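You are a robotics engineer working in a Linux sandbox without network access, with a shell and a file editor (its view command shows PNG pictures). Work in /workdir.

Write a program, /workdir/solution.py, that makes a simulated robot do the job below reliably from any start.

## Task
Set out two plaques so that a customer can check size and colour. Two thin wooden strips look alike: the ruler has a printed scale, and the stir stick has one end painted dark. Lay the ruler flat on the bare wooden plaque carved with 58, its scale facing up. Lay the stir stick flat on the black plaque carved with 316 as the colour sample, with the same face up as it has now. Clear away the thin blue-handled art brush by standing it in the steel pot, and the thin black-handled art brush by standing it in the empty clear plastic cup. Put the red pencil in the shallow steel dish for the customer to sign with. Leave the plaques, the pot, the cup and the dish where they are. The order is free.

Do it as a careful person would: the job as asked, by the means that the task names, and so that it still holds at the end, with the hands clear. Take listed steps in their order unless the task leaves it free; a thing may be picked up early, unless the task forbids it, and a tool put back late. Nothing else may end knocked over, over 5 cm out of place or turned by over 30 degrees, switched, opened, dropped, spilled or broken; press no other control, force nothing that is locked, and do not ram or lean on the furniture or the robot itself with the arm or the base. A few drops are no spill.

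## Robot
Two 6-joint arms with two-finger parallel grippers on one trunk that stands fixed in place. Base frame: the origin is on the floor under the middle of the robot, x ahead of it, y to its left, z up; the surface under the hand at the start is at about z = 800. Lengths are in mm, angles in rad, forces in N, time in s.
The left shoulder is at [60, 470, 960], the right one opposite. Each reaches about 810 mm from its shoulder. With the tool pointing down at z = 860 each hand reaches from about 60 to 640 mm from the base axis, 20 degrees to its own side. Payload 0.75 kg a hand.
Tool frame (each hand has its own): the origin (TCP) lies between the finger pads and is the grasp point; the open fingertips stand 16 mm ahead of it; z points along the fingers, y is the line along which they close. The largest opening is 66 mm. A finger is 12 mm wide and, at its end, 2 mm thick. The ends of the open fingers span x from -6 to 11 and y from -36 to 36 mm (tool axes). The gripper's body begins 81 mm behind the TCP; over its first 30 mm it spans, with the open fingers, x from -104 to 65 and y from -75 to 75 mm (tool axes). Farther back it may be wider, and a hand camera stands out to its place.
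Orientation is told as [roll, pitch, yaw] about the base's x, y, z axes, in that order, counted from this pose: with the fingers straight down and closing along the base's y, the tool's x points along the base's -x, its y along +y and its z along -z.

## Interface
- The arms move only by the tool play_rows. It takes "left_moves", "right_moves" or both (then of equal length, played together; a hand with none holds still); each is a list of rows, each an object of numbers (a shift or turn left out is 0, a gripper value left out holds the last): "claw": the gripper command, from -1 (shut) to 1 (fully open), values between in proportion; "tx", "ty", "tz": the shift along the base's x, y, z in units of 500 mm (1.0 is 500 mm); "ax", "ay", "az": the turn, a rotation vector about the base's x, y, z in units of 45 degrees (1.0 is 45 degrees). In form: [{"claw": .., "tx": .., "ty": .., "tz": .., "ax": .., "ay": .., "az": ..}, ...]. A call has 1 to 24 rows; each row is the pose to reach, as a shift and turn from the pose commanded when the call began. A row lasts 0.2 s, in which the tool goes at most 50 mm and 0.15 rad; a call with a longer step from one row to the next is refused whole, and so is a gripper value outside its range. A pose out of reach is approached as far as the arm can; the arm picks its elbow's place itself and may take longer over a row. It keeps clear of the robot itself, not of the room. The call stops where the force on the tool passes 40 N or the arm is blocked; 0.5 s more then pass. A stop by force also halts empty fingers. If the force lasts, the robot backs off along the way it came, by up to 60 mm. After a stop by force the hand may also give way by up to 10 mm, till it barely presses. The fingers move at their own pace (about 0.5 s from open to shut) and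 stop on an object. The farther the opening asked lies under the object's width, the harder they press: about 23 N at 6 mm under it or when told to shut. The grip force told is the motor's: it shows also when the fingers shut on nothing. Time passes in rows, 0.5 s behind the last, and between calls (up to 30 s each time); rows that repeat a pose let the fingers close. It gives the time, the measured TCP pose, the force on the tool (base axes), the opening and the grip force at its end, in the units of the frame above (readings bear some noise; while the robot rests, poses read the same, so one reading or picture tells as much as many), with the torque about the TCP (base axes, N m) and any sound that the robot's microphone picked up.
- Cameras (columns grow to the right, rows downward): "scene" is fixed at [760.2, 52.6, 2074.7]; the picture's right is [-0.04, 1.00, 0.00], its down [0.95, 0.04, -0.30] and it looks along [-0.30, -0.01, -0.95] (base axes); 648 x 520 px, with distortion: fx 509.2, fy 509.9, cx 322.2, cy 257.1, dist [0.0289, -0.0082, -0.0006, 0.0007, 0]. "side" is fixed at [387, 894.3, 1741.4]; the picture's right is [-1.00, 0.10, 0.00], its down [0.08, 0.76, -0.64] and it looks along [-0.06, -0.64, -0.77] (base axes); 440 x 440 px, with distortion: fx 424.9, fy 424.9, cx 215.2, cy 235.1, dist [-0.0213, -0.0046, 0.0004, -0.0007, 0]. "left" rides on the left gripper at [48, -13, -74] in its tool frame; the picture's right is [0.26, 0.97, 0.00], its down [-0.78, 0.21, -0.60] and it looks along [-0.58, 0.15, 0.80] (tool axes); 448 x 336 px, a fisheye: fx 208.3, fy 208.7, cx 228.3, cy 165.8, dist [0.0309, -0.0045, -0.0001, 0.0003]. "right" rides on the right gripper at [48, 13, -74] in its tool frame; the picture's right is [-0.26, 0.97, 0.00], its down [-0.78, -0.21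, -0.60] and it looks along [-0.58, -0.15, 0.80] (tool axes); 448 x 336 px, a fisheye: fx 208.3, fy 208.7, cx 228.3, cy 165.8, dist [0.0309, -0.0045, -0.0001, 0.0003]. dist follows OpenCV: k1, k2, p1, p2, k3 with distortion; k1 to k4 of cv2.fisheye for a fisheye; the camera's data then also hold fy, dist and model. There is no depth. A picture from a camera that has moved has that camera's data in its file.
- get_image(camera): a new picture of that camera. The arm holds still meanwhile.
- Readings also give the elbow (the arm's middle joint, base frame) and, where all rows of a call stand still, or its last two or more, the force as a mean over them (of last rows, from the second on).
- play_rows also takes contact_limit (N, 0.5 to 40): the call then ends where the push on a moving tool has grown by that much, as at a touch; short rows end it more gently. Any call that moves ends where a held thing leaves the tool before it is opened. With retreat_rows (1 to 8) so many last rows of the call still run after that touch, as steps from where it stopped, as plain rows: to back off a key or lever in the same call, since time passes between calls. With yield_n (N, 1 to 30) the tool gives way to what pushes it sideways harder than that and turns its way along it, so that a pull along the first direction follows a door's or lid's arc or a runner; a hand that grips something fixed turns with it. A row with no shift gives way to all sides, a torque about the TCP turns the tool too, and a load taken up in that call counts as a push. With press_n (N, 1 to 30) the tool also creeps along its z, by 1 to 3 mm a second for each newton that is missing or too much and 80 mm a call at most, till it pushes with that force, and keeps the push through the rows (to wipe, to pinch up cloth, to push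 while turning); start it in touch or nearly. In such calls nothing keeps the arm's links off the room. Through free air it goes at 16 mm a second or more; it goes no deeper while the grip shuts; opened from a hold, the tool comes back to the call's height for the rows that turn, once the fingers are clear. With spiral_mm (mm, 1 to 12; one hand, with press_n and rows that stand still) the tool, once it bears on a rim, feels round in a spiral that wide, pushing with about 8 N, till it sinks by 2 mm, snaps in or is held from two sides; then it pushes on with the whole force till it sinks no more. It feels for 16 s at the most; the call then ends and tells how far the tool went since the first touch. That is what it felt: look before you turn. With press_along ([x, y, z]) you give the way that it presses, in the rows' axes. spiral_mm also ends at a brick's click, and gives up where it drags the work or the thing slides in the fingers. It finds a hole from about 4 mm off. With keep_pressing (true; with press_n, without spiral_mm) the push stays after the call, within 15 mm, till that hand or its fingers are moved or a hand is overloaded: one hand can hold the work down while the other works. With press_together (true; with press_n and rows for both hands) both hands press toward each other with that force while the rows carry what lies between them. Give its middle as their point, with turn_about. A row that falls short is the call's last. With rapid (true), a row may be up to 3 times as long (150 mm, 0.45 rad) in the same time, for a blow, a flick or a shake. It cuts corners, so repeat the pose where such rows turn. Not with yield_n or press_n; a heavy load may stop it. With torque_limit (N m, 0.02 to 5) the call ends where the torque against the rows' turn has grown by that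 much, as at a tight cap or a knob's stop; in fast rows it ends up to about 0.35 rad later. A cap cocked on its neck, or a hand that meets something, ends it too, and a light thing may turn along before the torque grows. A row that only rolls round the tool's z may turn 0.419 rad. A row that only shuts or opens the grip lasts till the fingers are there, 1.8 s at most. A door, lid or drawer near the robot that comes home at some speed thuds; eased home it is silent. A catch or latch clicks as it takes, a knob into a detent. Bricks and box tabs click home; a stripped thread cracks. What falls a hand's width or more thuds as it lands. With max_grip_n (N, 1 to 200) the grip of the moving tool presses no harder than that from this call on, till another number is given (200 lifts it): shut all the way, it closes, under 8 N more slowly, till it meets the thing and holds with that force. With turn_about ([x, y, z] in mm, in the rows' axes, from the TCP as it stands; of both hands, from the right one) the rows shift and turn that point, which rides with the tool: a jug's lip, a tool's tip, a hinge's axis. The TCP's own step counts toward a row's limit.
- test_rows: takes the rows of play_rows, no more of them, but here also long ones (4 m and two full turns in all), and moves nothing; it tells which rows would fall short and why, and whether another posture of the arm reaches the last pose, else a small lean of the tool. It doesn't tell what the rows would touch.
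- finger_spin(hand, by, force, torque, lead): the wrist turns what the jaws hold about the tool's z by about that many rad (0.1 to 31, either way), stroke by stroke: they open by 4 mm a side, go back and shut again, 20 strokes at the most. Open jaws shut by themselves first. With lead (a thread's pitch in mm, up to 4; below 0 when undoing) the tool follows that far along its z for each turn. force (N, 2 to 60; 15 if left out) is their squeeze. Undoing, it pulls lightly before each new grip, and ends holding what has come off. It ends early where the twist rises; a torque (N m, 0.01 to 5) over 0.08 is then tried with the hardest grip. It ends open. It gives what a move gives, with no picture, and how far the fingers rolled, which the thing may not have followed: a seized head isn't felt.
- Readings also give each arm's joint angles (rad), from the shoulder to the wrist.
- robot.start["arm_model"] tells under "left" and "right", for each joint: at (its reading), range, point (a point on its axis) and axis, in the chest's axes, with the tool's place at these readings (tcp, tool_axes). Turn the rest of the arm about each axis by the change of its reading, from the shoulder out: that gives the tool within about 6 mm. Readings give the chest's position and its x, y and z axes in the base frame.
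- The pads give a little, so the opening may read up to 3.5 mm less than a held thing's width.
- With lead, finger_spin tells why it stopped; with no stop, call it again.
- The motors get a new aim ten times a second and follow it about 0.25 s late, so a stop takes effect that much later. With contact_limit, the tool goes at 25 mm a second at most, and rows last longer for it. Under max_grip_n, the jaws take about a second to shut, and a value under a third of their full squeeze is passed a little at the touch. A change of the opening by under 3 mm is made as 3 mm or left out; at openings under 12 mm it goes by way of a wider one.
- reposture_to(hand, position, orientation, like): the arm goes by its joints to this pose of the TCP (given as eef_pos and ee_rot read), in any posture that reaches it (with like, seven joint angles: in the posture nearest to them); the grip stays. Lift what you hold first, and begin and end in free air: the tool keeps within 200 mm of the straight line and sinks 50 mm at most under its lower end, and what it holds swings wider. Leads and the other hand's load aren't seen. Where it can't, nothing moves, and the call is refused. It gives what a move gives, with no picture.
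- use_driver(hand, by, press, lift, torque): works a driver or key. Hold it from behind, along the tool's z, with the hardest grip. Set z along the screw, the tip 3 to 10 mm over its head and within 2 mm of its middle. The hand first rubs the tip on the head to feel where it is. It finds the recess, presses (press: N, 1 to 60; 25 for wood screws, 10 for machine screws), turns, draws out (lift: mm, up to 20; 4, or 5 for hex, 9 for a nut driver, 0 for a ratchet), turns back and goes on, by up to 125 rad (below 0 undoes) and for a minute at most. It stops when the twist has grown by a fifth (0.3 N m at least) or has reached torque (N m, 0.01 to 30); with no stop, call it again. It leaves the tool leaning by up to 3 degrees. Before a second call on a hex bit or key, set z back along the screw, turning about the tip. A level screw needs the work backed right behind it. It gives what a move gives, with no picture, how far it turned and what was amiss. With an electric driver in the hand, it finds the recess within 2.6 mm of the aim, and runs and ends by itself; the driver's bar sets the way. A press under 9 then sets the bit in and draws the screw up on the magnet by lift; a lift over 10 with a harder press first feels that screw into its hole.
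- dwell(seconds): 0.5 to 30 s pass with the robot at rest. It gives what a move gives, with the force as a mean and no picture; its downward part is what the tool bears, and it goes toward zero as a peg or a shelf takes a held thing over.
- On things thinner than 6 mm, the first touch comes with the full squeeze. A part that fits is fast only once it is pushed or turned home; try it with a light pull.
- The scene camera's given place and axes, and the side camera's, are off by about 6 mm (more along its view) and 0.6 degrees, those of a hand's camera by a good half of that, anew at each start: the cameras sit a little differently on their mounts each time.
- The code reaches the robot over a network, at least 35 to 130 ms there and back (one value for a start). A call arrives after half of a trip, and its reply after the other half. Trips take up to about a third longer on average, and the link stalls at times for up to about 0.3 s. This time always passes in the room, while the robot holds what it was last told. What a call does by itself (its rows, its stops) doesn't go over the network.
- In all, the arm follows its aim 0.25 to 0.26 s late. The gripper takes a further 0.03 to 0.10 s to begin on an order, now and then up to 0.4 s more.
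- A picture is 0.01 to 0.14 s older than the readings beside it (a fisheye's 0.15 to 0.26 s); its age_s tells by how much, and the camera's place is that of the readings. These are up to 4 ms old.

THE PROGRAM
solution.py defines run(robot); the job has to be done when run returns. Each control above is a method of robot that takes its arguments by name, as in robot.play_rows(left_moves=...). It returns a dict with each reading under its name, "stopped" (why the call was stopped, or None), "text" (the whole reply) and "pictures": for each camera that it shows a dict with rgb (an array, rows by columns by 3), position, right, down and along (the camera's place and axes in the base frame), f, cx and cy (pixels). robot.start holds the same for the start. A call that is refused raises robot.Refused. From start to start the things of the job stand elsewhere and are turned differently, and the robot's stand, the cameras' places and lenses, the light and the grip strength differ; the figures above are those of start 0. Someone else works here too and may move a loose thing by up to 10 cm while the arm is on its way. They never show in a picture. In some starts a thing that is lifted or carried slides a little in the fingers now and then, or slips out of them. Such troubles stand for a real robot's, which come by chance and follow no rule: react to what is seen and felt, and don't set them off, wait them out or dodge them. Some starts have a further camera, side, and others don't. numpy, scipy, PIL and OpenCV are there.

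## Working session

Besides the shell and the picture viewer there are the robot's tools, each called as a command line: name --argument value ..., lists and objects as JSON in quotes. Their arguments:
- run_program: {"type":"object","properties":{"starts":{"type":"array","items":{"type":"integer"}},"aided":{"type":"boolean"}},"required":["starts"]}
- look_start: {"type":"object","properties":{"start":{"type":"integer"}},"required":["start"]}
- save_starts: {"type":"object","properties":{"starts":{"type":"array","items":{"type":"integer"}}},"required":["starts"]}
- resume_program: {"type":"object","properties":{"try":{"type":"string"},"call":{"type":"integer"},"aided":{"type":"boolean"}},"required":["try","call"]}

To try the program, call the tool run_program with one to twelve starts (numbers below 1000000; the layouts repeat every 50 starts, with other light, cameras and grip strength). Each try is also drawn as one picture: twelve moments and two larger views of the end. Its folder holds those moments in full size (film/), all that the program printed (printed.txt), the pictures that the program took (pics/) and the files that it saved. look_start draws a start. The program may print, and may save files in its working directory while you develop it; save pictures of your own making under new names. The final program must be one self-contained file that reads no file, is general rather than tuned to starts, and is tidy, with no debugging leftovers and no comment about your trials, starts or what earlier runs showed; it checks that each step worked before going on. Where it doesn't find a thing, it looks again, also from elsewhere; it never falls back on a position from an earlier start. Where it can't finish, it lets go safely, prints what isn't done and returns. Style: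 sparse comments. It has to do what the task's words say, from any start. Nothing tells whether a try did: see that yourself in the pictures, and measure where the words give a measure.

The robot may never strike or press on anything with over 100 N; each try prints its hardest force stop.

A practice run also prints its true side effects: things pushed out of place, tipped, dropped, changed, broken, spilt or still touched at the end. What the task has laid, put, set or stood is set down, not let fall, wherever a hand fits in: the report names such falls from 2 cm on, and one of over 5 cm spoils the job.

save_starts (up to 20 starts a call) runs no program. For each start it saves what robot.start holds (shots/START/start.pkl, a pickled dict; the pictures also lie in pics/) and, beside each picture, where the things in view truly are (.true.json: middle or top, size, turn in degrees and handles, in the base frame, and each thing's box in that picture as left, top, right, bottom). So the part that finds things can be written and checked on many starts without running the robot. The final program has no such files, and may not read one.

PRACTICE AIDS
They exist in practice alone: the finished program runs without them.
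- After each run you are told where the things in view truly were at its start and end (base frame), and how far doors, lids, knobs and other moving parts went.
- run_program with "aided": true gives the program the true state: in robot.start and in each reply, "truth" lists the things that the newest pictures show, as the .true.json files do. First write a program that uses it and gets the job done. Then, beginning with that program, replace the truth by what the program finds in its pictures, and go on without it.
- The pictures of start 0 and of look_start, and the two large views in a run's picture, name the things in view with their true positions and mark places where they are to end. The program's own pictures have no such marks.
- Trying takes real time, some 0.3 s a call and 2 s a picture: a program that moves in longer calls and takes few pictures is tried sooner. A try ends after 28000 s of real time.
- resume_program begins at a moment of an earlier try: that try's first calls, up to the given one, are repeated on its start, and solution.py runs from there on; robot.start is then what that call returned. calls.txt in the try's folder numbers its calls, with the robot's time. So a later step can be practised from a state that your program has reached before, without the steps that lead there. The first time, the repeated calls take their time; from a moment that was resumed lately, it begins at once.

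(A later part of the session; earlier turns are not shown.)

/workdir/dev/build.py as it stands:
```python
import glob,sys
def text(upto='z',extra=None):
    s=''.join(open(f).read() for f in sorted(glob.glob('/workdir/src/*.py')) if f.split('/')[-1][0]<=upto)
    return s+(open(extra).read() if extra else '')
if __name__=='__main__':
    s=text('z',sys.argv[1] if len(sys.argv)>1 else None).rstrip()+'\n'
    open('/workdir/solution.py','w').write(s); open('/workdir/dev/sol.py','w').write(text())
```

```bash
cd /workdir/dev; python build.py; cd ..; sed -n 1,490p solution.py
```

```text
"""Lays the ruler and the stir stick on their plaques, stands the brushes and puts the pencil in the dish.

The scene camera finds the things. The hand cameras follow their edges, which also tells where the
hands truly are, and every grasp and release is steered by that. Lengths in mm, angles in rad.
"""
import collections
import contextlib
import copy
import dataclasses
import functools
import itertools

import cv2
import numpy as np
from scipy import ndimage, optimize
from scipy.spatial.transform import Rotation

TABLE = 800.0
UP = np.array([0.0, 0.0, 1.0])
DOWN = np.diag([-1.0, 1.0, -1.0])
SIDE = {"left": -1, "right": 1}


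# ---------------------------------------------------------------- geometry

def rot(vector):
    return Rotation.from_rotvec(vector).as_matrix()


def turn_of(matrix):
    return Rotation.from_matrix(np.array(matrix)).as_rotvec()


def rot_about(axis, angle):
    i, j = (axis + 1) % 3, (axis + 2) % 3
    R = np.zeros(np.shape(angle) + (3, 3))
    R[..., axis, axis] = 1
    R[..., i, i] = R[..., j, j] = np.cos(angle)
    R[..., j, i], R[..., i, j] = np.sin(angle), -np.sin(angle)
    return R


rot_x, rot_y, rot_z = (functools.partial(rot_about, axis) for axis in range(3))


def norm(vector):
    return np.linalg.norm(vector, axis=-1)


def unit(vector):
    return vector / np.maximum(norm(vector), 1e-9)[..., None]


def dots(a, b):
    return (a * b).sum(-1)


def ramp(value, low, high):
    return np.clip((value - float(low)) / float(high - low), 0, 1)


def vectors(*parts):
    return np.stack(np.broadcast_arrays(*parts), -1).astype(float)


def combinations(*choices):
    return np.array(list(itertools.product(*choices)), float).T


class Pose:
    """A place and three axes, the columns of R; or an array of such poses."""

    def __init__(self, p, R):
        self.p = np.asarray(p, float)
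        self.R = np.broadcast_to(R, self.p.shape + (3,))

    def __getitem__(self, index):
        return Pose(self.p[index], self.R[index])

    def __matmul__(self, inner):
        return Pose(self.p + dots(self.R, inner.p[..., None, :]), self.R @ inner.R)

    @property
    def yaw(self):
        return np.arctan2(self.R[..., 1, 0], self.R[..., 0, 0])

    def inverse(self):
        back = np.swapaxes(self.R, -1, -2)
        return Pose(-dots(back, self.p[..., None, :]), back)

    def place(self, points):
        return np.asarray(points) @ np.swapaxes(self.R, -1, -2) + (self.p if self.p.ndim == 1 else self.p[..., None, :])

    def local(self, points):
        return (np.asarray(points) - self.p) @ self.R

    def shifted(self, shift):
        return Pose(self.p + shift, self.R)

    def twisted(self, twist):
        return Pose(self.p + twist[:3], rot(twist[3:]) @ self.R)

    def twist_to(self, end):
        return np.r_[end.p - self.p, turn_of(end.R @ self.R.T)]


class View:
    """A picture with its lens and the camera's pose."""

    def __init__(self, picture):
        self.rgb = picture["rgb"].astype(np.float32)
        self.pose = Pose(picture["position"], Rotation.from_matrix(
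            np.column_stack([picture["right"], picture["down"], picture["along"]])).as_matrix())
        self.focal = np.array([picture["f"], picture.get("fy", picture["f"])])
        self.middle = np.array([picture["cx"], picture["cy"]])
        self.dist = np.r_[picture.get("dist", []), np.zeros(5)]
        self.fisheye = picture.get("model") == "fisheye"

    def at(self, pose):
        view = copy.copy(self)
        view.pose = pose
        return view

    def project(self, points):
        x, y, z = np.moveaxis(self.pose.local(points), -1, 0)
        k = self.dist
        if self.fisheye:
            r = np.maximum(np.hypot(x, y), 1e-9)
            angle = np.minimum(np.arctan2(r, z), 1.7)
            scale = angle * np.polyval([k[3], k[2], k[1], k[0], 1], angle ** 2) / r
            u, v = x * scale, y * scale
        else:
            a, b = (np.clip(c / np.maximum(z, 1), -1.5, 1.5) for c in (x, y))
            r2 = a * a + b * b
            scale = np.polyval([k[4], k[1], k[0], 1], r2)
            u = a * scale + 2 * k[2] * a * b + k[3] * (r2 + 2 * a * a)
            v = b * scale + k[2] * (r2 + 2 * b * b) + 2 * k[3] * a * b
        return np.stack([u, v], -1) * self.focal + self.middle

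    def shows(self, pixels, margin=4):
        size = np.array(self.rgb.shape[1::-1])
        inside = ((pixels > margin) & (pixels < size - 1 - margin)).all(-1)
        if self.fisheye:
            inside &= np.linalg.norm(pixels - self.middle, axis=-1) < size[0] / 2 - margin
        return inside

    def colours(self, pixels):
        flat = pixels.reshape(len(pixels), -1, 2).astype(np.float32)
        colours = cv2.remap(self.rgb, flat[..., 0], flat[..., 1], cv2.INTER_LINEAR, borderMode=cv2.BORDER_REPLICATE)
        return colours.reshape(*pixels.shape[:-1], 3)

    def changes(self, earlier, points):
        """From 0 to 1, how much each point looks unlike it did in an earlier picture of the same camera."""
        difference = copy.copy(self)
        difference.rgb = cv2.GaussianBlur(self.rgb - earlier.rgb, (0, 0), 0.8)
        grain = np.median(norm(difference.rgb))
        return ramp(norm(difference.colours(self.project(points))), 2 * grain + 4, 3 * grain + 9)


# ---------------------------------------------------------------- the arms' kinematics and shape

UPPER_ARM, FOREARM, HAND, BEND = 305.9, 300.0, 199.7, 0.1974
LOWEST, HIGHEST = np.array([[-2.0, -1.5, 0.62, -2.0, 0.4, -2.8], [2.0, 1.12, 2.95, 2.0, 2.08, 2.8]])
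JOINT_ENDS = np.array([[-3.0, -1.75, 0.1, -3.0, -1.75, -3.0], [3.0, 1.19, 3.05, 3.0, 2.15, 3.0]])
FINGERTIP = np.array([3.7, 0, 16.3])


def other(hand):
    return "left" if hand == "right" else "right"


def shoulder(hand):
    return np.array([60.0, -470.0 * SIDE[hand], 960.0])


def skeleton(hand, joints):
    """The elbow, the wrist and the tool's pose."""
    q, side = np.moveaxis(joints, -1, 0), SIDE[hand]
    fore = rot_z(side * q[0]) @ rot_y(q[1] + q[2])
    elbow = shoulder(hand) + UPPER_ARM * (rot_z(side * q[0]) @ rot_y(q[1] + BEND))[..., 2]
    wrist = elbow + FOREARM * fore[..., 2]
    R = fore @ rot_z(side * q[3]) @ rot_y(q[4]) @ rot_z(side * q[5])
    return elbow, wrist, Pose(wrist + HAND * R[..., 2], R)


def tool_at(hand, joints):
    return skeleton(hand, joints)[2]


def joints_for(hand, tool):
    """The joint angles for a tool pose; the arm is stretched out toward one that is too far."""
    wrist, side = tool.p - HAND * tool.R[..., 2] - shoulder(hand), SIDE[hand]
    bend = np.arccos(np.clip((dots(wrist, wrist) - UPPER_ARM ** 2 - FOREARM ** 2) / (2 * UPPER_ARM * FOREARM), -1, 1))
    lean = (np.arctan2(norm(wrist[..., :2]), wrist[..., 2])
            - np.arctan2(FOREARM * np.sin(bend), UPPER_ARM + FOREARM * np.cos(bend)))
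    heading = np.arctan2(wrist[..., 1], wrist[..., 0])
    M = rot_y(-lean - bend) @ rot_z(-heading) @ tool.R
    return vectors(side * heading, lean - BEND, bend + BEND, side * np.arctan2(M[..., 1, 2], M[..., 0, 2]),
                   np.arccos(np.clip(M[..., 2, 2], -1, 1)), side * np.arctan2(M[..., 2, 1], -M[..., 2, 0]))


def strain(joints):
    """What a posture costs; infinite outside the range in which the arm works well."""
    elbow, twist, wrist, roll = np.moveaxis(joints, -1, 0)[2:]
    beyond = np.maximum([(1.15 - elbow) / 0.25, (0.85 - elbow) / 0.05, np.abs(twist) / 1.5,
                         (0.8 - wrist) / 0.25, (np.abs(roll) - 2.4) / 0.3], 0)
    return np.where(((joints > LOWEST) & (joints < HIGHEST)).all(-1), (beyond ** 2).sum(0), np.inf)


def gripper_balls(opening):
    """Balls (x, y, z, radius) that cover the gripper, in the tool frame."""
    finger = np.array([[0, 1.4, 15, 1.4], [3.7, 1.4, 15, 1.4], [7.4, 1.4, 15, 1.4], [-1, 3, 8, 3], [7, 3, 8, 3],
                       [-2.5, 5, -2, 5], [7, 5, -2, 5], [-4, 8, -15, 8], [7, 8, -15, 8], [-5, 14, -32, 14],
                       [8, 14, -32, 14], [-8, 20, -58, 21], [8, 20, -58, 21], [8, 38, -58, 20]])
    finger[:, 1] += opening / 2
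    body = [[0, y, -100, 27] for y in (-54, -27, 0, 27, 54)] + [
        [45, -14, -88, 24], [45, 14, -88, 24], [42, 0, -122, 28], [-50, 0, -116, 30], [-80, -10, -106, 28],
        [-80, 10, -106, 28], [0, 0, -130, 42], [0, 0, -165, 42]]
    return np.vstack([finger, finger * [1, -1, 1, 1], body])


def arm_balls(hand, joints, opening):
    """The middles and radii of balls that cover the gripper and the forearm."""
    elbow, wrist, tool = skeleton(hand, joints)
    balls = gripper_balls(opening)
    fore = wrist[..., None, :] + np.linspace(0, 1, 9)[:, None] * (elbow - wrist)[..., None, :]
    return np.concatenate([tool.place(balls[:, :3]), fore], -2), np.r_[balls[:, 3], [42] * 9]


def first_hit(eye, rays, middles, radii):
    """How far each ray runs before it meets one of the balls."""
    along = rays @ (middles - eye).T
    hit = (dots(middles - eye, middles - eye) - along ** 2 < radii ** 2) & (along > 0)
    return np.where(hit, along, np.inf).min(1)


# ---------------------------------------------------------------- the things and their outlines

# Colour mixes in which a thing is darker than the table.
WARM, COLD, RED, GREY = np.array([[-0.6, 0, 1], [1, 0, -0.4], [-0.2, 1, 0], [0.25, 0.25, 0.25]])
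FLAT = Pose(TABLE * UP, np.eye(3))


class Edges:
    """Points on an outline, with its direction, the way out of the thing and the mix that shows it.

    An edge is a SIDE or an END against the table, a MARK within the thing, FAINT or against ANY ground.
    """

    FIELDS = ("point", "along", "out", "mix", "kind")
    SIDE, END, MARK, FAINT, ANY = range(5)

    def __init__(self, point, along, out, mix, kind=SIDE):
        count = len(point)
        self.point, self.along, self.out, self.mix = (np.broadcast_to(v, (count, 3)) for v in (point, along, out, mix))
        self.kind = np.broadcast_to(kind, count).copy()

    def __getitem__(self, chosen):
        return Edges(*(getattr(self, field)[chosen] for field in self.FIELDS))

    @staticmethod
    def join(parts):
        return Edges(*(np.concatenate([getattr(part, field) for part in parts]) for field in Edges.FIELDS))


class Thing:
    """Its x is its long axis and its origin is at its foot; seat is its height and tilt where it lies."""

    height = 0
    faint = printed = False

    def __init__(self, name):
        self.name = name
        self.pose = None
        self.seat = FLAT
        self.settled = False
        self.overturned = False


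class Slab(Thing):
    def __init__(self, name, length, width, height, jagged=0, printed=False):
        super().__init__(name)
        self.length, self.width, self.height, self.jagged, self.printed = length, width, height, jagged, printed

    def edges(self, view):
        eye, x, y = view.pose.p, self.pose.R[:, 0], self.pose.R[:, 1]
        sides = [(x, y, self.length - 2 * self.jagged, self.width, Edges.SIDE)]
        if not self.jagged:
            sides.append((y, x, self.width, self.length, Edges.END))
        parts = []
        for (along, across, length, width, kind), sign in itertools.product(sides, (-1, 1)):
            middle = self.pose.p + sign * across * width / 2
            if (eye - middle) @ across * sign < 0:
                middle = middle + self.height * self.pose.R[:, 2]
            spots = np.linspace(5 - length / 2, length / 2 - 5, int(length / 6))
            parts.append(Edges(middle + np.outer(spots, along), along, sign * across, WARM, kind))
        return Edges.join(parts)

    def distance(self, points):
        half = np.array([self.length, self.width, self.height]) / 2
        beyond = np.abs(self.pose.local(points) - half * UP) - half
        return norm(np.maximum(beyond, 0)) + np.minimum(beyond.max(-1), 0)

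    def crossing(self, eye, rays):
        eye, rays = self.pose.local(eye), rays @ self.pose.R
        reach = (np.linspace(0, self.height, 3) - eye[2]) / np.minimum(rays[:, 2:], -0.01)
        spots = np.abs(eye[:2] + reach[..., None] * rays[:, None, :2])
        return np.where((spots < np.array([self.length, self.width]) / 2 + 1.5).all(-1), reach, np.inf).min(1)

    def balls(self):
        x, y = combinations(np.linspace(-0.5, 0.5, 21) * (self.length - 4), np.array([-0.5, 0.5]) * (self.width - 4))
        return vectors(x, y, self.height / 2), np.full(len(x), self.height / 2)

    def shows_print(self, view, sees):
        """Whether a close view shows print on the upper face; unlike the wood's grain, it changes along the strip."""
        end, side = self.length / 2 - 6, self.width / 2 - 4
        x, y = np.meshgrid(np.arange(-end, end, 0.5), np.arange(-side, side, 0.5))
        points = self.pose.place(vectors(x, y, self.height))
        away = norm(points - view.pose.p)
        visible = sees(points.reshape(-1, 3)).reshape(x.shape)
        near = ndimage.binary_erosion(visible & (away < away.min() + 25), np.ones((1, 21)))
        shade = np.log(view.colours(view.project(points))[..., 0] + 10)
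        detail = ndimage.gaussian_filter(shade, (2, 1.5)) - ndimage.gaussian_filter(shade, (2, 6))
        return detail[near].std() > 0.013 if near.sum() > 1000 else not self.overturned

    def holds(self, thing):
        return self.spans(self.pose.local(thing.pose.place(thing.balls()[0])))

    def spans(self, points):
        return (np.abs(points[..., :2]) < [self.length / 2 - 8, self.width / 2 - 2]).all((-1, -2))

    def resting_poses(self, thing):
        """The ways, in its own frame, in which a strip can lie wholly on this plaque."""
        x, y, yaw = combinations(np.arange(-40, 41, 10), np.arange(-48, 49, 4), np.radians(np.arange(-16, 17, 2)))
        poses = Pose(vectors(x, y, self.height), rot_z(yaw))
        return poses[self.spans(poses.place(thing.balls()[0]))]


class Rod(Thing):
    """profile: (place, radius) pairs; plain: spans of even colour; rings: (place, way out) where one ends."""

    def __init__(self, name, profile, plain, rings):
        super().__init__(name)
        self.spots, self.radii = np.array(profile, float).T
        self.plain, self.rings = plain, rings
        self.length = self.spots[-1] - self.spots[0]
        self.width = self.height = 2 * self.radii.max()

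    def radius(self, spot):
        return np.interp(spot, self.spots, self.radii)

    def axis(self, spots):
        return self.pose.place(np.outer(spots, [1, 0, 0]) + UP * self.height / 2)

    def edges(self, view):
        eye, x, parts = view.pose.p, self.pose.R[:, 0], []
        for start, end, mix in self.plain:
            spots = np.linspace(start, end, max(7, int((end - start) / 6)))
            middle = self.axis(spots)
            across = unit(np.cross(x, middle - eye))
            blur = 1.3 * norm(middle - eye) / view.focal[0]
            radius = (self.radius(spots) ** 4 + blur ** 4) ** 0.25
            for out in (across, -across):
                parts.append(Edges(middle + out * radius[:, None], x, out, mix))
        for spot, sign, mix in self.rings:
            middle = self.axis([spot])[0]
            across = unit(np.cross(x, middle - eye))
            points = middle + (np.outer([-0.35, 0, 0.35], across) + 0.85 * np.cross(x, across)) * self.radius(spot)
            parts.append(Edges(points, across * 0.2, sign * x, mix, Edges.END if spot == self.spots[0] else Edges.MARK))
        return Edges.join(parts)

    def distance(self, points):
        local = self.pose.local(points) - UP * self.height / 2
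        spot = np.clip(local[..., 0], self.spots[0], self.spots[-1])
        local[..., 0] -= spot
        return norm(local) - self.radius(spot)

    def crossing(self, eye, rays):
        spots = np.arange(self.spots[0], self.spots[-1], 3.0)
        return first_hit(eye, rays, self.axis(spots), self.radius(spots) + 2)

    def balls(self):
        spots = np.linspace(self.spots[0], self.spots[-1], 21)
        return vectors(spots, 0, self.height / 2), self.radius(spots)


class Vessel(Thing):
    def __init__(self, name, foot, rim, height, clear=False):
        super().__init__(name)
        self.foot, self.rim, self.height, self.faint = foot, rim, height, clear
        self.length = self.width = 2 * rim

    def edges(self, view):
        parts, kind = [], Edges.FAINT if self.faint else Edges.SIDE
        for radius, height in [(self.rim, self.height)] + [(self.foot, 0)] * self.faint:
            angles = np.linspace(0, 2 * np.pi, int(radius * 1.1), endpoint=False)
            out = np.column_stack([np.cos(angles), np.sin(angles), 0 * angles])
            ring = Edges(self.pose.p + radius * out + height * UP, np.cross(UP, out), out, GREY, kind)
            parts.append(ring[unit(view.pose.p - ring.point)[:, 2] > 0.35])
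        return Edges.join(parts)

    def distance(self, points):
        local = np.asarray(points) - self.pose.p
        beside = vectors(norm(local[..., :2]) - self.foot, local[..., 2])
        wall = np.array([self.rim - self.foot, self.height])
        return norm(beside - np.clip(beside @ wall / (wall @ wall), 0, 1)[..., None] * wall)

    def crossing(self, eye, rays):
        shares = np.linspace(0, 1, 12)
        reach = (TABLE + self.height * shares - eye[2]) / np.minimum(rays[:, 2:], -0.01)
        radial = norm(eye[:2] + reach[..., None] * rays[:, None, :2] - self.pose.p[:2])
        inside = radial < self.foot + (self.rim - self.foot) * shares + 1.5
        return np.where(inside & (reach > 0), reach, np.inf).min(1)

    def holds(self, thing):
        return norm(thing.pose.place(thing.balls()[0])[:, :2] - self.pose.p[:2]).min() < self.foot - 5

    def resting_poses(self, thing):
        """The ways, in its own frame, in which a rod can lean on this vessel's rim."""
        heading, skew, inset = combinations(np.radians(np.arange(0, 360, 2)), np.linspace(-0.6, 0.6, 9), (3, 14, 28))
        foot = rot_z(heading + skew)[..., 0] * (inset - self.foot)[:, None] + 4 * UP
        way = unit(rot_z(heading) @ np.array([self.rim - 4, 0, self.height + 3]) - foot)
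        R = rot_z(np.arctan2(way[:, 1], way[:, 0])) @ rot_y(-np.arcsin(way[:, 2]))
        return Pose(foot + R @ np.array([thing.length / 2, 0, -thing.height / 2]), R)


class Border(Thing):
    """An edge of the table, which lies on its +y side."""

    length = 0

    def edges(self, view):
        spots = np.arange(-self.length / 2, self.length / 2, 9.0)
        edges = Edges(self.pose.place(np.outer(spots, [1, 0, 0])), self.pose.R[:, 0], self.pose.R[:, 1], GREY)
        return edges[np.full(len(spots), self.pose.local(view.pose.p)[1] > 0)]

    def crossing(self, eye, rays):
        reach = (TABLE - eye[2]) / np.minimum(rays[:, 2], -0.01)
        return np.where(self.pose.local(eye + reach[:, None] * rays)[:, 1] < 1.5, reach, np.inf)


def make_things():
    brush = [(-112, 1.1), (-82, 2.2), (-42, 3.2), (-2, 4.0), (23, 4.4), (38, 4.2), (51, 3.3),
             (82.5, 2.8), (90, 3.6), (100, 2.6), (112, 0.9)]
    pencil = [(-88.5, 3.5), (72.5, 3.5), (88.5, 0.6)]

    def art_brush(name, mix):
        return Rod(name, brush, [(-104, 48, mix), (86, 106, WARM)], [(-112, -1, mix), (51, 1, mix), (82.5, -1, WARM)])

    things = [
        Slab("ruler", 312, 34, 3, printed=True), Slab("stir stick", 300, 27, 4),
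        Slab("bare plaque", 399, 130, 19, jagged=32), Slab("black plaque", 399, 130, 19, jagged=32),
        art_brush("blue brush", COLD), art_brush("black brush", GREY),
        Rod("pencil", pencil, [(-58, 70, WARM)], [(-64, -1, RED), (72.5, 1, RED)]),
        Vessel("pot", 40, 40, 105), Vessel("cup", 35, 46.5, 85, clear=True), Vessel("dish", 64, 74.5, 41),
        Border("near edge"), Border("side edge")]
    return {thing.name: thing for thing in things}


def finger_edges(opening):
    """The outline of both fingertips as the hand's camera sees it, in the tool frame."""
    shape = np.array([[15, 15.55, -15], [8.6, 2.75, 16], [8.3, 0.2, 16.3], [-1.16, 0.2, 16.3], [-13.9, 3.6, -20]])
    parts = []
    for sign in (-1, 1):
        corners = (shape + [0, opening / 2, 0]) * [1, sign, 1]
        for start, end, count, out in ((0, 1, 8, [1, sign, 0.5]), (2, 3, 4, [0, -sign, 0]), (3, 4, 8, [0, -sign, 0])):
            a, b = corners[start], corners[end]
            points = a + np.outer(np.linspace(0.15, 0.85, count), b - a)
            parts.append(Edges(points, unit(b - a), unit(np.array(out, float)), GREY))
    return Edges.join(parts)


def finger_mask(view, tool, opening):
    """Pixels that the fingers may cover."""
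    mask = np.zeros(view.rgb.shape[:2], np.uint8)
    for sign in (-1, 1):
        hull = np.array([[8.6, 0, 16.3], [-1.2, 0, 16.3], [8.6, 3, 16], [15, 16, -15], [21, 28, -32], [27, 45, -45],
                         [24, 60, -70], [-14, 3, -20], [-26, 5, -55], [-30, 5, -80], [20, 0, -50], [0, 50, -90]])
        pixels = view.project(tool.place((hull + [0, opening / 2, 0]) * [1, sign, 1]))
        cv2.fillConvexPoly(mask, cv2.convexHull(pixels.round().astype(np.int32)), 1)
    return cv2.dilate(mask, np.ones((9, 9), np.uint8)) > 0


# ---------------------------------------------------------------- finding the things from above

WARP = cv2.INTER_LINEAR | cv2.WARP_INVERSE_MAP


class TopView:
    """The table as seen straight from above, in colours relative to its own white."""
```

```bash
cd /workdir; sed -n 491,1065p solution.py
```

```text
    CELL = 2.5
    XS, YS = np.arange(150, 880, CELL), np.arange(-800, 780, CELL)
    GRID = np.stack(np.meshgrid(XS, YS, indexing="ij"), -1)

    def __init__(self, view):
        self.view = view
        rgb, self.seen = self.level(TABLE + 3)
        self.white = self.fit_white(rgb)
        self.rgb = np.where(self.seen[..., None], rgb / self.white, 0.5).astype(np.float32)
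        red, green, blue = np.moveaxis(self.rgb, -1, 0)
        self.bare = (self.rgb.min(-1) > 0.72) & (np.ptp(self.rgb, axis=-1) < 0.1)

    def points(self, height):
        return np.dstack([self.GRID, np.full(self.GRID.shape[:2], height)])

    def level(self, height):
        pixels = self.view.project(self.points(height))
        return self.view.colours(pixels), self.view.shows(pixels, 1)

    def fit_white(self, rgb):
        x, y = np.moveaxis((self.GRID - self.GRID.mean((0, 1))) / 700, -1, 0)
        terms = np.stack([1 + 0 * x, x, y, x * x, x * y, y * y], -1)
        few, colours = terms[::4, ::4][self.seen[::4, ::4]], rgb[::4, ::4][self.seen[::4, ::4]]
        white = np.median(colours[colours.min(1) >= np.percentile(colours.min(1), 65)], 0)
        for tolerance in (0.2, 0.1, 0.06):
            table = (np.abs(colours / white - 1) < tolerance).all(1)
            factors = np.linalg.lstsq(few[table], colours[table], rcond=None)[0]
            white = few @ factors
        return np.maximum(terms @ factors, 20)

    def cell(self, points):
        index = np.round((np.asarray(points)[..., :2] - self.GRID[0, 0]) / self.CELL).astype(int)
        return tuple(np.moveaxis(np.clip(index, 0, np.array(self.seen.shape) - 1), -1, 0))

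    def room(self, thing):
        """How far it is from each cell to anything but bare table and that thing."""
        own = thing.distance(self.points(TABLE)) < 10
        return ndimage.distance_transform_edt(ndimage.binary_closing(self.bare | own, np.ones((4, 4)))) * self.CELL

    def border(self, axis):
        """The line where the table begins along x (0) or y (1): its middle, direction and length."""
        table = np.moveaxis(ndimage.binary_opening(self.bare, np.ones((9, 9))), axis, 0)
        grid, seen = np.moveaxis(self.GRID, axis, 0), np.moveaxis(self.seen, axis, 0)
        first, lines = table.argmax(0), np.arange(table.shape[1])
        real = (first > 2) & seen[np.maximum(first - 3, 0), lines]
        points = grid[first, lines][real]
        if len(points) < 60:
            return None
        best = np.zeros(len(points), bool)
        for a, b in np.random.default_rng(0).choice(len(points), (60, 2)):
            way = unit(points[b] - points[a])
            near = np.abs((points - points[a]) @ [-way[1], way[0]]) < 4
            if abs(way[1 - axis]) > 0.9 and near.sum() > best.sum():
                best = near
        if best.sum() < 60:
            return None
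        way = np.linalg.svd(points[best] - points[best].mean(0), full_matrices=False)[2][0]
        way *= np.sign(-way[1] if axis == 0 else way[0])
        reach = np.percentile((points[best] - points[best].mean(0)) @ way, [2, 98])
        middle = points[best].mean(0) + way * reach.mean()
        return np.r_[middle, np.arctan2(way[1], way[0])], np.ptp(reach)

    def long_things(self, things, shown):
        """The best (score, x, y, yaw) for plaques, strips and rods; cells that are not shown count as bare."""
        far = 0.4 * ramp(self.GRID[..., 0], 730, 790)
        layers = np.dstack([1 + shown[..., None] * (self.rgb - 1), far]).astype(np.float32)
        rows, columns = self.seen.shape
        best = {thing.name: (-np.inf,) for thing in things}
        eye = self.view.pose.p
        for degrees in np.arange(0, 180, 3.0) if things else ():
            c, s = np.cos(np.radians(degrees)), np.sin(np.radians(degrees))
            size = np.array([abs(c) * rows + abs(s) * columns, abs(s) * rows + abs(c) * columns]).astype(int)
            back = np.array([[s, c, 0], [c, -s, 0]])
            back[:, 2] = np.array([columns, rows]) / 2 - back[:, :2] @ size / 2
            turned = cv2.warpAffine(layers, back, tuple(size.tolist()), flags=WARP, borderValue=(0.5,) * 4)
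            *colours, out_of_reach = cv2.split(turned)
            patterns = Patterns(colours, self.CELL)
            for thing in things:
                for half_turns, score in enumerate(patterns.scores(thing.name)):
                    _, top, _, spot = cv2.minMaxLoc(score - out_of_reach)
                    yaw = np.radians(degrees + 180 * half_turns)
                    if thing.pose and thing.name == "stir stick":
                        top += 0.04 * np.cos(yaw - thing.pose.yaw)
                    if top > best[thing.name][0]:
                        place = self.GRID[0, 0] + (back @ np.r_[spot, 1])[::-1] * self.CELL
                        place += (eye[:2] - place) * (0.7 * thing.height - 3) / (eye[2] - TABLE)
                        best[thing.name] = (top, *place, yaw)
        return best

    def vessel(self, vessel, shown):
        """The best (score, x, y, yaw) for a round thing, from its rim and the shade inside it."""
        rgb = (self.level(TABLE + vessel.height)[0] / self.white).astype(np.float32)
        grey = cv2.GaussianBlur(rgb.mean(-1), (0, 0), 0.8)
        slope = [cv2.Sobel(grey, cv2.CV_32F, *order, scale=1 / 8) for order in ((0, 1), (1, 0))]
        full = 0.012 if vessel.faint else 0.05
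        votes, angles = np.zeros_like(grey), np.linspace(0, 2 * np.pi, 48, endpoint=False)
        for c, s in zip(np.cos(angles).tolist(), np.sin(angles).tolist()):
            outward, around = slope[0] * c + slope[1] * s, np.abs(slope[1] * c - slope[0] * s)
            vote = ramp((np.abs(outward) if vessel.faint else outward) - 1.5 * around, 0, full)
            votes += shift(vote, s * vessel.rim / self.CELL, c * vessel.rim / self.CELL) / len(angles)
        size = int(1.8 * vessel.rim / self.CELL) | 1
        disc = cv2.getStructuringElement(cv2.MORPH_ELLIPSE, (size, size)).astype(np.float32)

        def inside(image):
            return cv2.filter2D(image, -1, disc / disc.sum())

        shade = inside(grey)
        if vessel.faint:
            spread = np.sqrt(np.maximum(inside(grey ** 2) - shade ** 2, 0))
            fits = ramp(shade, 0.6, 0.72) * ramp(shade, 1.0, 0.96) * ramp(spread, 0.17, 0.11)
        else:
            fits = ramp(shade, 0.95, 0.8) * ramp(shade, 0.12, 0.2)
        _, top, _, (column, row) = cv2.minMaxLoc(votes * fits * shown * ramp(inside(np.ptp(rgb, axis=-1)), 0.16, 0.1))
        return top, self.XS[row], self.YS[column], 0.0


def shift(image, right, down):
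    """The image as read so many pixels to the right and down."""
    matrix = np.array([[1, 0, right], [0, 1, down]], float)
    return cv2.warpAffine(image, matrix, image.shape[1::-1], flags=WARP, borderMode=cv2.BORDER_REPLICATE)


class Patterns:
    """How well each long thing matches a top view, lying along its rows."""

    def __init__(self, colours, cell):
        self.cell = cell
        self.red, self.green, self.blue = colours

    def wood(self):
        return ramp((self.red - self.blue) / (self.red + 0.1), 0.07, 0.17) * ramp(self.red, 0.35, 0.55)

    def dark(self):
        return ramp(self.red, 0.7, 0.45)

    def dark_line(self):
        return self.line(1 - self.green, 0.27)

    def warm_line(self):
        return self.tinted_line(self.red - self.blue, 0.11)

    def blue_line(self):
        return self.tinted_line(self.blue - self.red, 0.07)

    def box(self, image, start, end, width=0, aside=0):
        size = round(abs(end - start) / self.cell) | 1, round(width / self.cell) | 1
        mean = image if size == (1, 1) else cv2.blur(image, size, borderType=cv2.BORDER_CONSTANT)
        return np.roll(mean, (-round(aside / self.cell), -round((start + end) / 2 / self.cell)), (0, 1))

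    def band(self, image, width, flank):
        return self.box(image, 0, 0, width) - (self.box(image, 0, 0, 0, flank) + self.box(image, 0, 0, 0, -flank)) / 2

    def line(self, image, full):
        flanks = np.maximum(self.box(image, 0, 0, 0, 8), self.box(image, 0, 0, 0, -8))
        return ramp(cv2.dilate(image, np.ones((2, 1))) - flanks, 0.2 * full, full)

    def tinted_line(self, tint, full):
        """Where the camera smears colours, such a line shows only as a dark one within a patch of its tint."""
        return np.maximum(self.line(tint, full), self.dark_line * ramp(tint, 0.3 * full, 0.75 * full))

    def two_parts(self, first, first_span, second, second_span, share):
        return [share * self.box(first, *way * np.array(first_span))
                + (1 - share) * self.box(second, *way * np.array(second_span)) for way in (1, -1)]

    def scores(self, name):
        """One map, or one for each way round if the ends are unlike."""
        box = self.box
        if name == "ruler":
            beyond = np.maximum(self.wood, self.dark)
            ends = box(beyond, 160, 180, 27) + box(beyond, -180, -160, 27)
            return [box(self.band(self.wood, 27, 25), -156, 156) - 0.15 * ends]
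        if name == "stir stick":
            bare, painted = self.band(self.wood, 20, 21), self.band(self.dark, 20, 21)
            return self.two_parts(bare, (-150, 62), painted, (68, 150), 0.6)
        if name == "bare plaque":
            ends = box(self.wood, 183, 225, 120) + box(self.wood, -225, -183, 120)
            return [box(self.band(self.wood, 120, 73), -183, 183) - 0.15 * ends]
        if name == "black plaque":
            solid = np.maximum(self.dark, self.wood)
            ends = np.minimum(box(self.dark, 125, 183, 120), box(self.dark, -183, -125, 120))
            digits = ramp(box(self.wood, -100, 100, 100), 0.05, 0.2)
            return [(box(self.band(solid, 120, 73), -183, 183) + ends + digits) / 3]
        tip = cv2.dilate(self.warm_line, np.ones((3, 1)))
        if name == "pencil":
            return self.two_parts(self.tinted_line(self.red - self.green, 0.09), (-64, 72), tip, (73, 83), 0.94)
        handle = self.blue_line
        if name == "black brush":
            handle = self.dark_line * (1 - self.blue_line) * (1 - self.warm_line)
        return self.two_parts(handle, (-105, 51), tip, (84, 106), 0.75)

# ---------------------------------------------------------------- what is known, refined by every picture

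def spread(shift_mm, turn_degrees):
    return np.r_[np.broadcast_to(shift_mm, 3), np.radians(np.broadcast_to(turn_degrees, 3))]


@dataclasses.dataclass
class Match:
    """How much of an outline was found in a picture, and how much of it should have been in view."""

    found: float = 0.0
    expected: float = 0.0

    @property
    def share(self):
        return self.found / max(self.expected, 1e-9)

    def confirms(self, share, least):
        return self.expected >= least and self.share >= share

    def refutes(self, share, least):
        return self.expected >= least and self.share < share


class World:
    """A Kalman filter over the things' poses, the cameras' mounts and the errors of the arms' readings."""

    ARM = np.r_[np.radians([1.3, 0.4, 0.4, 4.0, 2.4, 2.8]), 7, 7, 3]
    DRIFT = spread(1.6, 0.35)
    IN_HAND = spread([2.0, 0.25, 1.0], [2.5, 1.2, 0.4])
    CREEP = spread([1.5, 0.05, 0.5], [0.5, 0.7, 0.1])
    SLIDE = spread([9, 0.05, 1.5], [1, 10, 0.1])
    FOUND = np.array([5.0, 5.0, 0.03])
    UNSTEADY = np.array([0.3, 0.3, 0.001])

    def __init__(self, mounts):
        self.things = make_things()
        self.mounts = mounts
        self.readings, self.openings, self.grips = {}, {}, {}
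        self.held = dict.fromkeys(SIDE)
        self.aligned = set()
        sigmas = {"scene": spread([5, 5, 10], 0.5), "fringe": [0.25]}
        for hand in SIDE:
            sigmas.update({(hand, "arm"): self.ARM, (hand, "drift"): self.DRIFT,
                           (hand, "mount"): spread(3.2, 0.2), (hand, "grip"): self.IN_HAND})
        sigmas.update(dict.fromkeys(self.things, self.FOUND))
        ends = np.cumsum([len(sigma) for sigma in sigmas.values()])
        self.at = {key: slice(end - len(sigma), end) for (key, sigma), end in zip(sigmas.items(), ends)}
        self.x = np.zeros(ends[-1])
        self.P = np.diag(np.concatenate(list(sigmas.values())) ** 2)
        self.rng = np.random.default_rng(0)
        # The joints' offsets mostly cancel at the fingertips where the tool points down.
        for hand, place in itertools.product(SIDE, ([350, 400, 900], [450, 150, 900])):
            rows = self.error_rows(hand, joints_for(hand, Pose(np.multiply(place, [1, -SIDE[hand], 1]), DOWN)))
            self.measure(rows[:3], np.zeros(3), 5.0)

    def measure(self, rows, surprise, noise):
        gain = self.P @ rows.T @ np.linalg.inv(rows @ self.P @ rows.T + noise ** 2 * np.eye(len(rows)))
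        self.x = self.x + gain @ surprise
        self.P = self.P - gain @ rows @ self.P

    def reset(self, key, value, sigma):
        part = self.at[key]
        self.x[part] = value
        self.P[part, :] = self.P[:, part] = 0
        self.P[part, part] = np.diag(np.square(sigma))

    def loosen(self, key, sigma):
        self.P[self.at[key], self.at[key]] += np.diag(np.square(sigma))

    def state(self):
        return self.x.copy(), self.P.copy()

    def restore(self, state):
        self.x, self.P = state[0].copy(), state[1].copy()
        self.refresh()

    def put(self, thing, place, seat=FLAT):
        """Starts to follow a thing at (x, y, yaw)."""
        self.reset(thing.name, place, self.FOUND)
        thing.seat, thing.settled = seat, False
        thing.pose = Pose([*place[:2], 0], rot_z(place[2])) @ seat

    def seat(self, thing, place):
        """How a fallen thing comes to rest at (x, y, yaw): with its middle as low as what lies under it allows."""
        end, side = thing.length / 2 - 5, max(thing.width / 2 - 5, 0)
        x, y = combinations(np.linspace(-end, end, 61), (-side, side))
        flat = Pose([*place[:2], TABLE], rot_z(place[2]))
        eye, heights = flat.p + 1e5 * UP, np.zeros(len(x))
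        for under in self.known():
            # A rod bears it only by passing under its middle line.
            points = flat.place(vectors(x, 0 if isinstance(under, Rod) else y, 0))
            beside = isinstance(under, Vessel) and norm(points - under.pose.p).min() > under.foot - 5
            if under is not thing and not isinstance(under, Border) and not beside:
                heights = np.maximum(heights, norm(points - eye) - under.crossing(eye, unit(points - eye)))
        bounds = [(0, None), (None, None), (None, None) if side else (0, 0)]
        z, along, across = optimize.linprog([1, 0, 0], -vectors(1, x, y), -heights, bounds=bounds).x
        return Pose((TABLE + z) * UP, rot_y(-np.arctan(along)) @ rot_x(np.arctan(across)))

    def take(self, hand, thing):
        """The jaws centre what they grip, and turn it into line."""
        grip = self.tool(hand).inverse() @ thing.pose
        R = rot_z(-np.arctan(grip.R[1, 0] / grip.R[0, 0])) @ grip.R
        self.held[hand], self.grips[hand] = thing, Pose([grip.p[0], -R[1, 2] * thing.height / 2, grip.p[2]], R)
        self.reset((hand, "grip"), 0, self.IN_HAND)

    def grip(self, hand):
        """The held thing's pose in the tool frame."""
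        slide = self.x[self.at[hand, "grip"]]
        return Pose(slide[:3], rot(slide[3:])) @ self.grips[hand]

    def swing(self, hand):
        """How far the held thing has turned between the fingers since it was taken."""
        return abs(self.x[self.at[hand, "grip"]][4])

    def error_rows(self, hand, joints):
        """How the true tool lies off the read one, as a twist that is linear in the state."""
        tools = tool_at(hand, joints + 1e-5 * np.eye(7, 6))
        turns = np.column_stack([tools[6].twist_to(tools[joint]) for joint in range(6)]) * 1e5
        rows = np.zeros((6, len(self.x)))
        rows[:, self.at[hand, "arm"]] = np.hstack([turns, np.eye(6, 3)])
        rows[:, self.at[hand, "drift"]] = np.eye(6)
        return rows

    def joints(self, hand):
        return joints_for(hand, self.readings[hand])

    def tool(self, hand):
        return self.readings[hand].twisted(self.error_rows(hand, self.joints(hand)) @ self.x)

    def reading_for(self, hand, tool):
        """The joint angles that are read when the tool truly has this pose."""
        joints = joints_for(hand, tool)
        for _ in range(3):
            joints = joints_for(hand, tool.twisted(-self.error_rows(hand, joints) @ self.x))
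        return joints

    def footing(self, hand):
        """How far the arm's foot stands from where its readings put it."""
        return self.x[self.at[hand, "arm"]][6:]

    def known(self):
        return [thing for thing in self.things.values() if thing.pose]

    def lying(self):
        return [thing for thing in self.known() if not thing.settled and thing not in self.held.values()]

    def refresh(self):
        for thing in self.lying():
            x, y, yaw = self.x[self.at[thing.name]]
            thing.pose = Pose([x, y, 0], rot_z(yaw)) @ thing.seat
        for hand, thing in self.held.items():
            if thing:
                thing.pose = self.tool(hand) @ self.grip(hand)

    def moved(self, hand, reading):
        """Part of a reading's error changes with the posture, so what was learnt of it fades along the way."""
        if hand in self.readings:
            twist = self.readings[hand].twist_to(reading)
            keep = np.exp(-norm(twist[:3]) / 500 - norm(twist[3:]) / 2.5)
            part = self.at[hand, "drift"]
            self.x[part] *= keep
            self.P[part, :] *= keep
            self.P[:, part] *= keep
            self.loosen((hand, "drift"), self.DRIFT * np.sqrt(1 - keep ** 2))
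        self.readings[hand] = reading
        self.refresh()

    def arm(self, hand):
        return arm_balls(hand, joints_for(hand, self.tool(hand)), self.openings[hand])

    def true_view(self, camera, view):
        if camera in SIDE:
            return view.at(self.tool(camera) @ self.mounts[camera].twisted(self.x[self.at[camera, "mount"]]))
        return view.at(view.pose.twisted(self.x[self.at[camera]]))

    def sight(self, camera, view):
        """A test that tells which points the camera sees past the arms."""
        arms = [self.arm(hand) for hand in SIDE if hand != camera]
        covered = finger_mask(view, self.tool(camera), self.openings[camera]) if camera in SIDE else None

        def sees(points):
            pixels, offsets = view.project(points), points - view.pose.p
            seen = view.shows(pixels)
            if covered is not None:
                column, row = np.where(seen[:, None], pixels, 0).astype(int).T
                seen &= ~covered[row, column]
            for middles, radii in arms:
                seen &= first_hit(view.pose.p, unit(offsets), middles, radii + 4) > norm(offsets) + 15
            return seen
        return sees

    def standing_out(self, view, thing, edges):
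        """The edge points that nothing hides and that stand out from what lies behind them."""
        offsets = edges.point + 3 * edges.out - view.pose.p
        rays = unit(offsets)
        met = np.min([np.where(rays[:, 2] < -0.15, np.inf, 1e6)] + [
            neighbour.crossing(view.pose.p, rays) for neighbour in self.known() if neighbour is not thing], 0)
        plain = np.isinf(met) | (edges.kind == Edges.MARK) | isinstance(thing, Vessel)
        if thing in self.held.values() or thing.seat.p[2] > TABLE + 1:
            edges.kind[~plain] = Edges.ANY
            plain[:] = True
        return edges[plain & (met > norm(offsets) - 3)]

    def expected(self, camera, view, things):
        """The edge points that the picture should show, and whose they are."""
        sees, parts, owners = self.sight(camera, view), [], []
        for thing in things:
            if not thing.settled and not (thing in self.held.values() and thing is not self.held.get(camera)):
                edges = thing.edges(view)
                parts.append(self.standing_out(view, thing, edges[sees(edges.point)]))
                owners += [thing.name] * len(parts[-1].point)
        if camera in self.aligned and not self.held[camera] and self.openings[camera] > 15:
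            tool, tips = self.tool(camera), finger_edges(self.openings[camera])
            parts.append(Edges(tool.place(tips.point), tips.along @ tool.R.T, tips.out @ tool.R.T, tips.mix))
            owners += ["fingers"] * len(tips.point)
        return (Edges.join(parts), np.array(owners)) if owners else (None, None)

    def edge_search(self, camera, view, things):
        """For every expected edge point its pixel, its normal and how it shifts along that with the state."""
        edges, owners = self.expected(camera, view, things)
        if edges is None:
            return None
        pixels = view.project(edges.point)
        slopes = np.stack([view.project(edges.point + 0.1 * axis) - pixels for axis in np.eye(3)], -1) * 10
        along = np.einsum("nij,nj->ni", slopes, edges.along)
        normal = unit(along[:, ::-1] * [1, -1])
        normal *= np.sign(dots(np.einsum("nij,nj->ni", slopes, edges.out), normal))[:, None]
        pull = np.einsum("ni,nij->nj", normal, slopes)

        def twist_rows(centre, axes=np.eye(3)):
            return np.hstack([pull @ axes, np.cross(edges.point - centre, pull) @ axes])

        J = np.zeros((len(pixels), len(self.x)))
        J[:, self.at["fringe"]] = ((edges.kind <= Edges.END) & (owners != "fingers"))[:, None]
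        for thing in self.lying():
            J[:, self.at[thing.name]] = twist_rows(thing.pose.p)[:, [0, 1, 5]] * (owners == thing.name)[:, None]
        if camera in SIDE:
            tool, held = self.tool(camera), owners == getattr(self.held[camera], "name", "")
            fixed = ~held & (owners != "fingers")
            J -= (twist_rows(tool.p) * fixed[:, None]) @ self.error_rows(camera, self.joints(camera))
            J[:, self.at[camera, "grip"]] = twist_rows(tool.p, tool.R) * held[:, None]
            J[:, self.at[camera, "mount"]] = -twist_rows(view.pose.p, tool.R)
        else:
            J[:, self.at[camera]] = -twist_rows(view.pose.p)
        pixels = pixels + normal * (J[:, self.at["fringe"]] @ self.x[self.at["fringe"]])[:, None]
        return EdgeSearch(view, edges, owners, pixels, normal, along, J, norm(pull))

    def align(self, hand, view):
        """Fits the camera's mount to the fingertips alone; it stays in doubt until their whole outline is found."""
        doubt = self.P.copy()
        self.aligned.add(hand)
        if not self.fit(hand, view, [])["fingers"].confirms(0.9, 10):
            self.aligned.remove(hand)
            self.P = doubt

    def look(self, camera, view):
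        """Learns from a picture. A held thing counts as having slid only if that fits the picture clearly better."""
        thing = self.held.get(camera)
        if not thing:
            if camera in SIDE and camera not in self.aligned:
                self.align(camera, view)
            return self.fit(camera, view, self.known())
        before, outcomes = self.state(), []
        for sigma in (self.CREEP, self.SLIDE):
            self.restore(before)
            self.loosen((camera, "grip"), sigma)
            outcomes.append((self.fit(camera, view, self.known()), self.state()))
        steady, slid = (seen[thing.name] for seen, _ in outcomes)
        seen, state = outcomes[int(slid.confirms(max(0.85, steady.share + 0.08), 6))]
        self.restore(state)
        return seen

    def look_at(self, hand, view, thing):
        """Like look, with an eye on one thing. Where its sides fit and its ends don't, a wider search may do better."""
        before, outcomes = self.state(), []
        for doubt in (2, 10):
            self.restore(before)
            self.loosen(thing.name, [doubt, doubt, 0.005])
            seen = self.look(hand, view)
            outcomes.append((seen[thing.name, "ends"].found, seen, self.state()))
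            if not (seen[thing.name].confirms(0.7, 8) and seen[thing.name, "ends"].refutes(0.65, 5)):
                break
        _, seen, state = outcomes[-1 if outcomes[-1][0] > outcomes[0][0] + 1 else 0]
        self.restore(state)
        return seen

    def fit(self, camera, view, things):
        """Fits the state to a picture. Gives, for each thing in view, how much of its outline was there."""
        self.reset("fringe", 0, [0.25])
        for thing in self.lying():
            self.loosen(thing.name, self.UNSTEADY)
        before, doubt, P = self.x.copy(), self.P, self.P
        inverse = np.linalg.inv(self.P)
        for step, reach in enumerate((None, None, 5, 3, 2, 2)):
            search = self.edge_search(camera, self.true_view(camera, view), things)
            if search is None:
                self.x = before
                self.refresh()
                return collections.defaultdict(Match)
            if reach is None:
                self.x = self.x + search.best_shift(doubt / 9 ** step, self.rng)
            else:
                offset, firm = search.nearest_edges(reach)
                change = np.zeros_like(self.x)
                for _ in range(5):
                    agree = firm / (1 + ((offset - search.J @ change) / (search.noise * reach / 2)) ** 2) ** 2
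                    weight = agree * search.weight / search.noise ** 2
                    P = np.linalg.inv(inverse + search.J.T @ (weight[:, None] * search.J))
                    change = P @ (search.J.T @ (weight * offset) + inverse @ (before - self.x))
                self.x = self.x + change
            self.refresh()
        self.P = (P + P.T) / 2
        there = firm * (np.abs(offset - search.J @ change) < np.where(search.across, 2.5, 1.6) * search.noise)
        parts = {}
        for name in set(search.owners):
            parts[name], parts[name, "ends"] = search.owners == name, (search.owners == name) & search.across
        return collections.defaultdict(Match, {key: Match(there[part] @ search.weight[part], search.weight[part].sum())
                                               for key, part in parts.items()})


class EdgeSearch:
    """Looks for the picture's edges across the expected ones."""

    def __init__(self, view, edges, owners, pixels, normal, along, J, scale):
        self.view, self.edges, self.owners = view, edges, owners
        self.pixels, self.normal, self.along, self.J = pixels, normal, along, J
        self.across = (edges.kind == Edges.END) | (edges.kind == Edges.MARK)
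        self.weight = np.where(self.across, 1, np.clip(1.3 * norm(along), 0.02, 1))
        self.noise = np.hypot(np.where(edges.kind >= Edges.FAINT, 0.9, 0.6), 0.25 * scale)

    def strengths(self, reach):
        """Edge strength every half pixel across the outline; 1 is just clear of the picture's grain."""
        offsets = np.arange(-reach - 2, reach + 2.1, 0.5)
        sideways = self.along * np.minimum(2, 2 / np.maximum(norm(self.along)[:, None], 1e-6))
        pixels = self.pixels[:, None] + offsets[:, None] * self.normal[:, None]
        colours = sum(self.view.colours(pixels + k * sideways[:, None]) for k in (-1, -0.5, 0, 0.5, 1)) / 5
        slopes = 2 * ndimage.gaussian_filter1d(colours, 1.6, order=1, axis=1)
        slope, kind = dots(slopes, self.edges.mix[:, None]), self.edges.kind[:, None]
        return offsets, np.select(
            [kind == Edges.SIDE, kind == Edges.END, kind == Edges.MARK, kind == Edges.FAINT],
            [slope / 2.5, slope / 4, np.maximum(slope / 4, norm(slopes) / 16), np.abs(slope) / 0.8], norm(slopes) / 5)

    def best_shift(self, doubt, rng):
        """A random search along the most doubtful ways of the state, for when the outlines may be far off."""
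        root, shares = np.linalg.cholesky(doubt), self.weight / self.weight.sum()
        _, sizes, ways = np.linalg.svd(np.sqrt(shares)[:, None] * self.J @ root, full_matrices=False)
        if sizes[0] < 0.8:
            return 0
        modes = root @ ways[:min(9, (sizes > 0.25).sum())].T
        effect = self.J @ modes
        blur = max(1.0, sizes[0] / 2.5)
        offsets, strength = self.strengths(int(min(45, 4 * sizes[0] + 4)))
        strength = np.clip(strength / 2.5 - 0.2, 0, 1)
        mean, scatter, rows = np.zeros(modes.shape[1]), np.eye(modes.shape[1]), np.arange(len(effect))
        for width in np.geomspace(blur, 0.7, 8):
            wide = ndimage.gaussian_filter1d(ndimage.maximum_filter1d(strength, int(width) * 2 + 1), 1.5 * width)
            tries = mean + rng.standard_normal((1500, len(mean))) @ np.linalg.cholesky(scatter).T
            index = np.clip(((tries @ effect.T - offsets[0]) * 2 + 0.5).astype(int), 0, len(offsets) - 1)
            score = wide[rows, index] @ self.weight - 0.5 * dots(tries, tries)
            best = tries[np.argsort(-score)[:80]]
            mean, scatter = best.mean(0), 1.2 * np.atleast_2d(np.cov(best.T)) + 1e-6 * np.eye(len(mean))
        return modes @ mean

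    def nearest_edges(self, reach):
        offsets, strength = self.strengths(reach)
        left, middle, right = strength[:, 2:-4], strength[:, 3:-3], strength[:, 4:-2]
        peak = (middle >= left) & (middle > right) & (middle > 1)
        pick = (peak * np.sqrt(np.abs(middle)) * np.exp(-0.5 * (offsets[3:-3] / reach) ** 2)).argmax(1)
        a, b, c = (values[np.arange(len(pick)), pick] for values in (left, middle, right))
        fine = np.clip((a - c) / np.minimum(2 * (a - 2 * b + c), -1e-6), -0.5, 0.5)
        return offsets[3:-3][pick] + fine / 2, peak.any(1).astype(float)


# ---------------------------------------------------------------- choosing grasps, places and ways

HOVER = 100.0
PARKED = {hand: Pose([105, -225 * side, 1100], rot_z(1.39 * side) @ DOWN) for hand, side in SIDE.items()}
```

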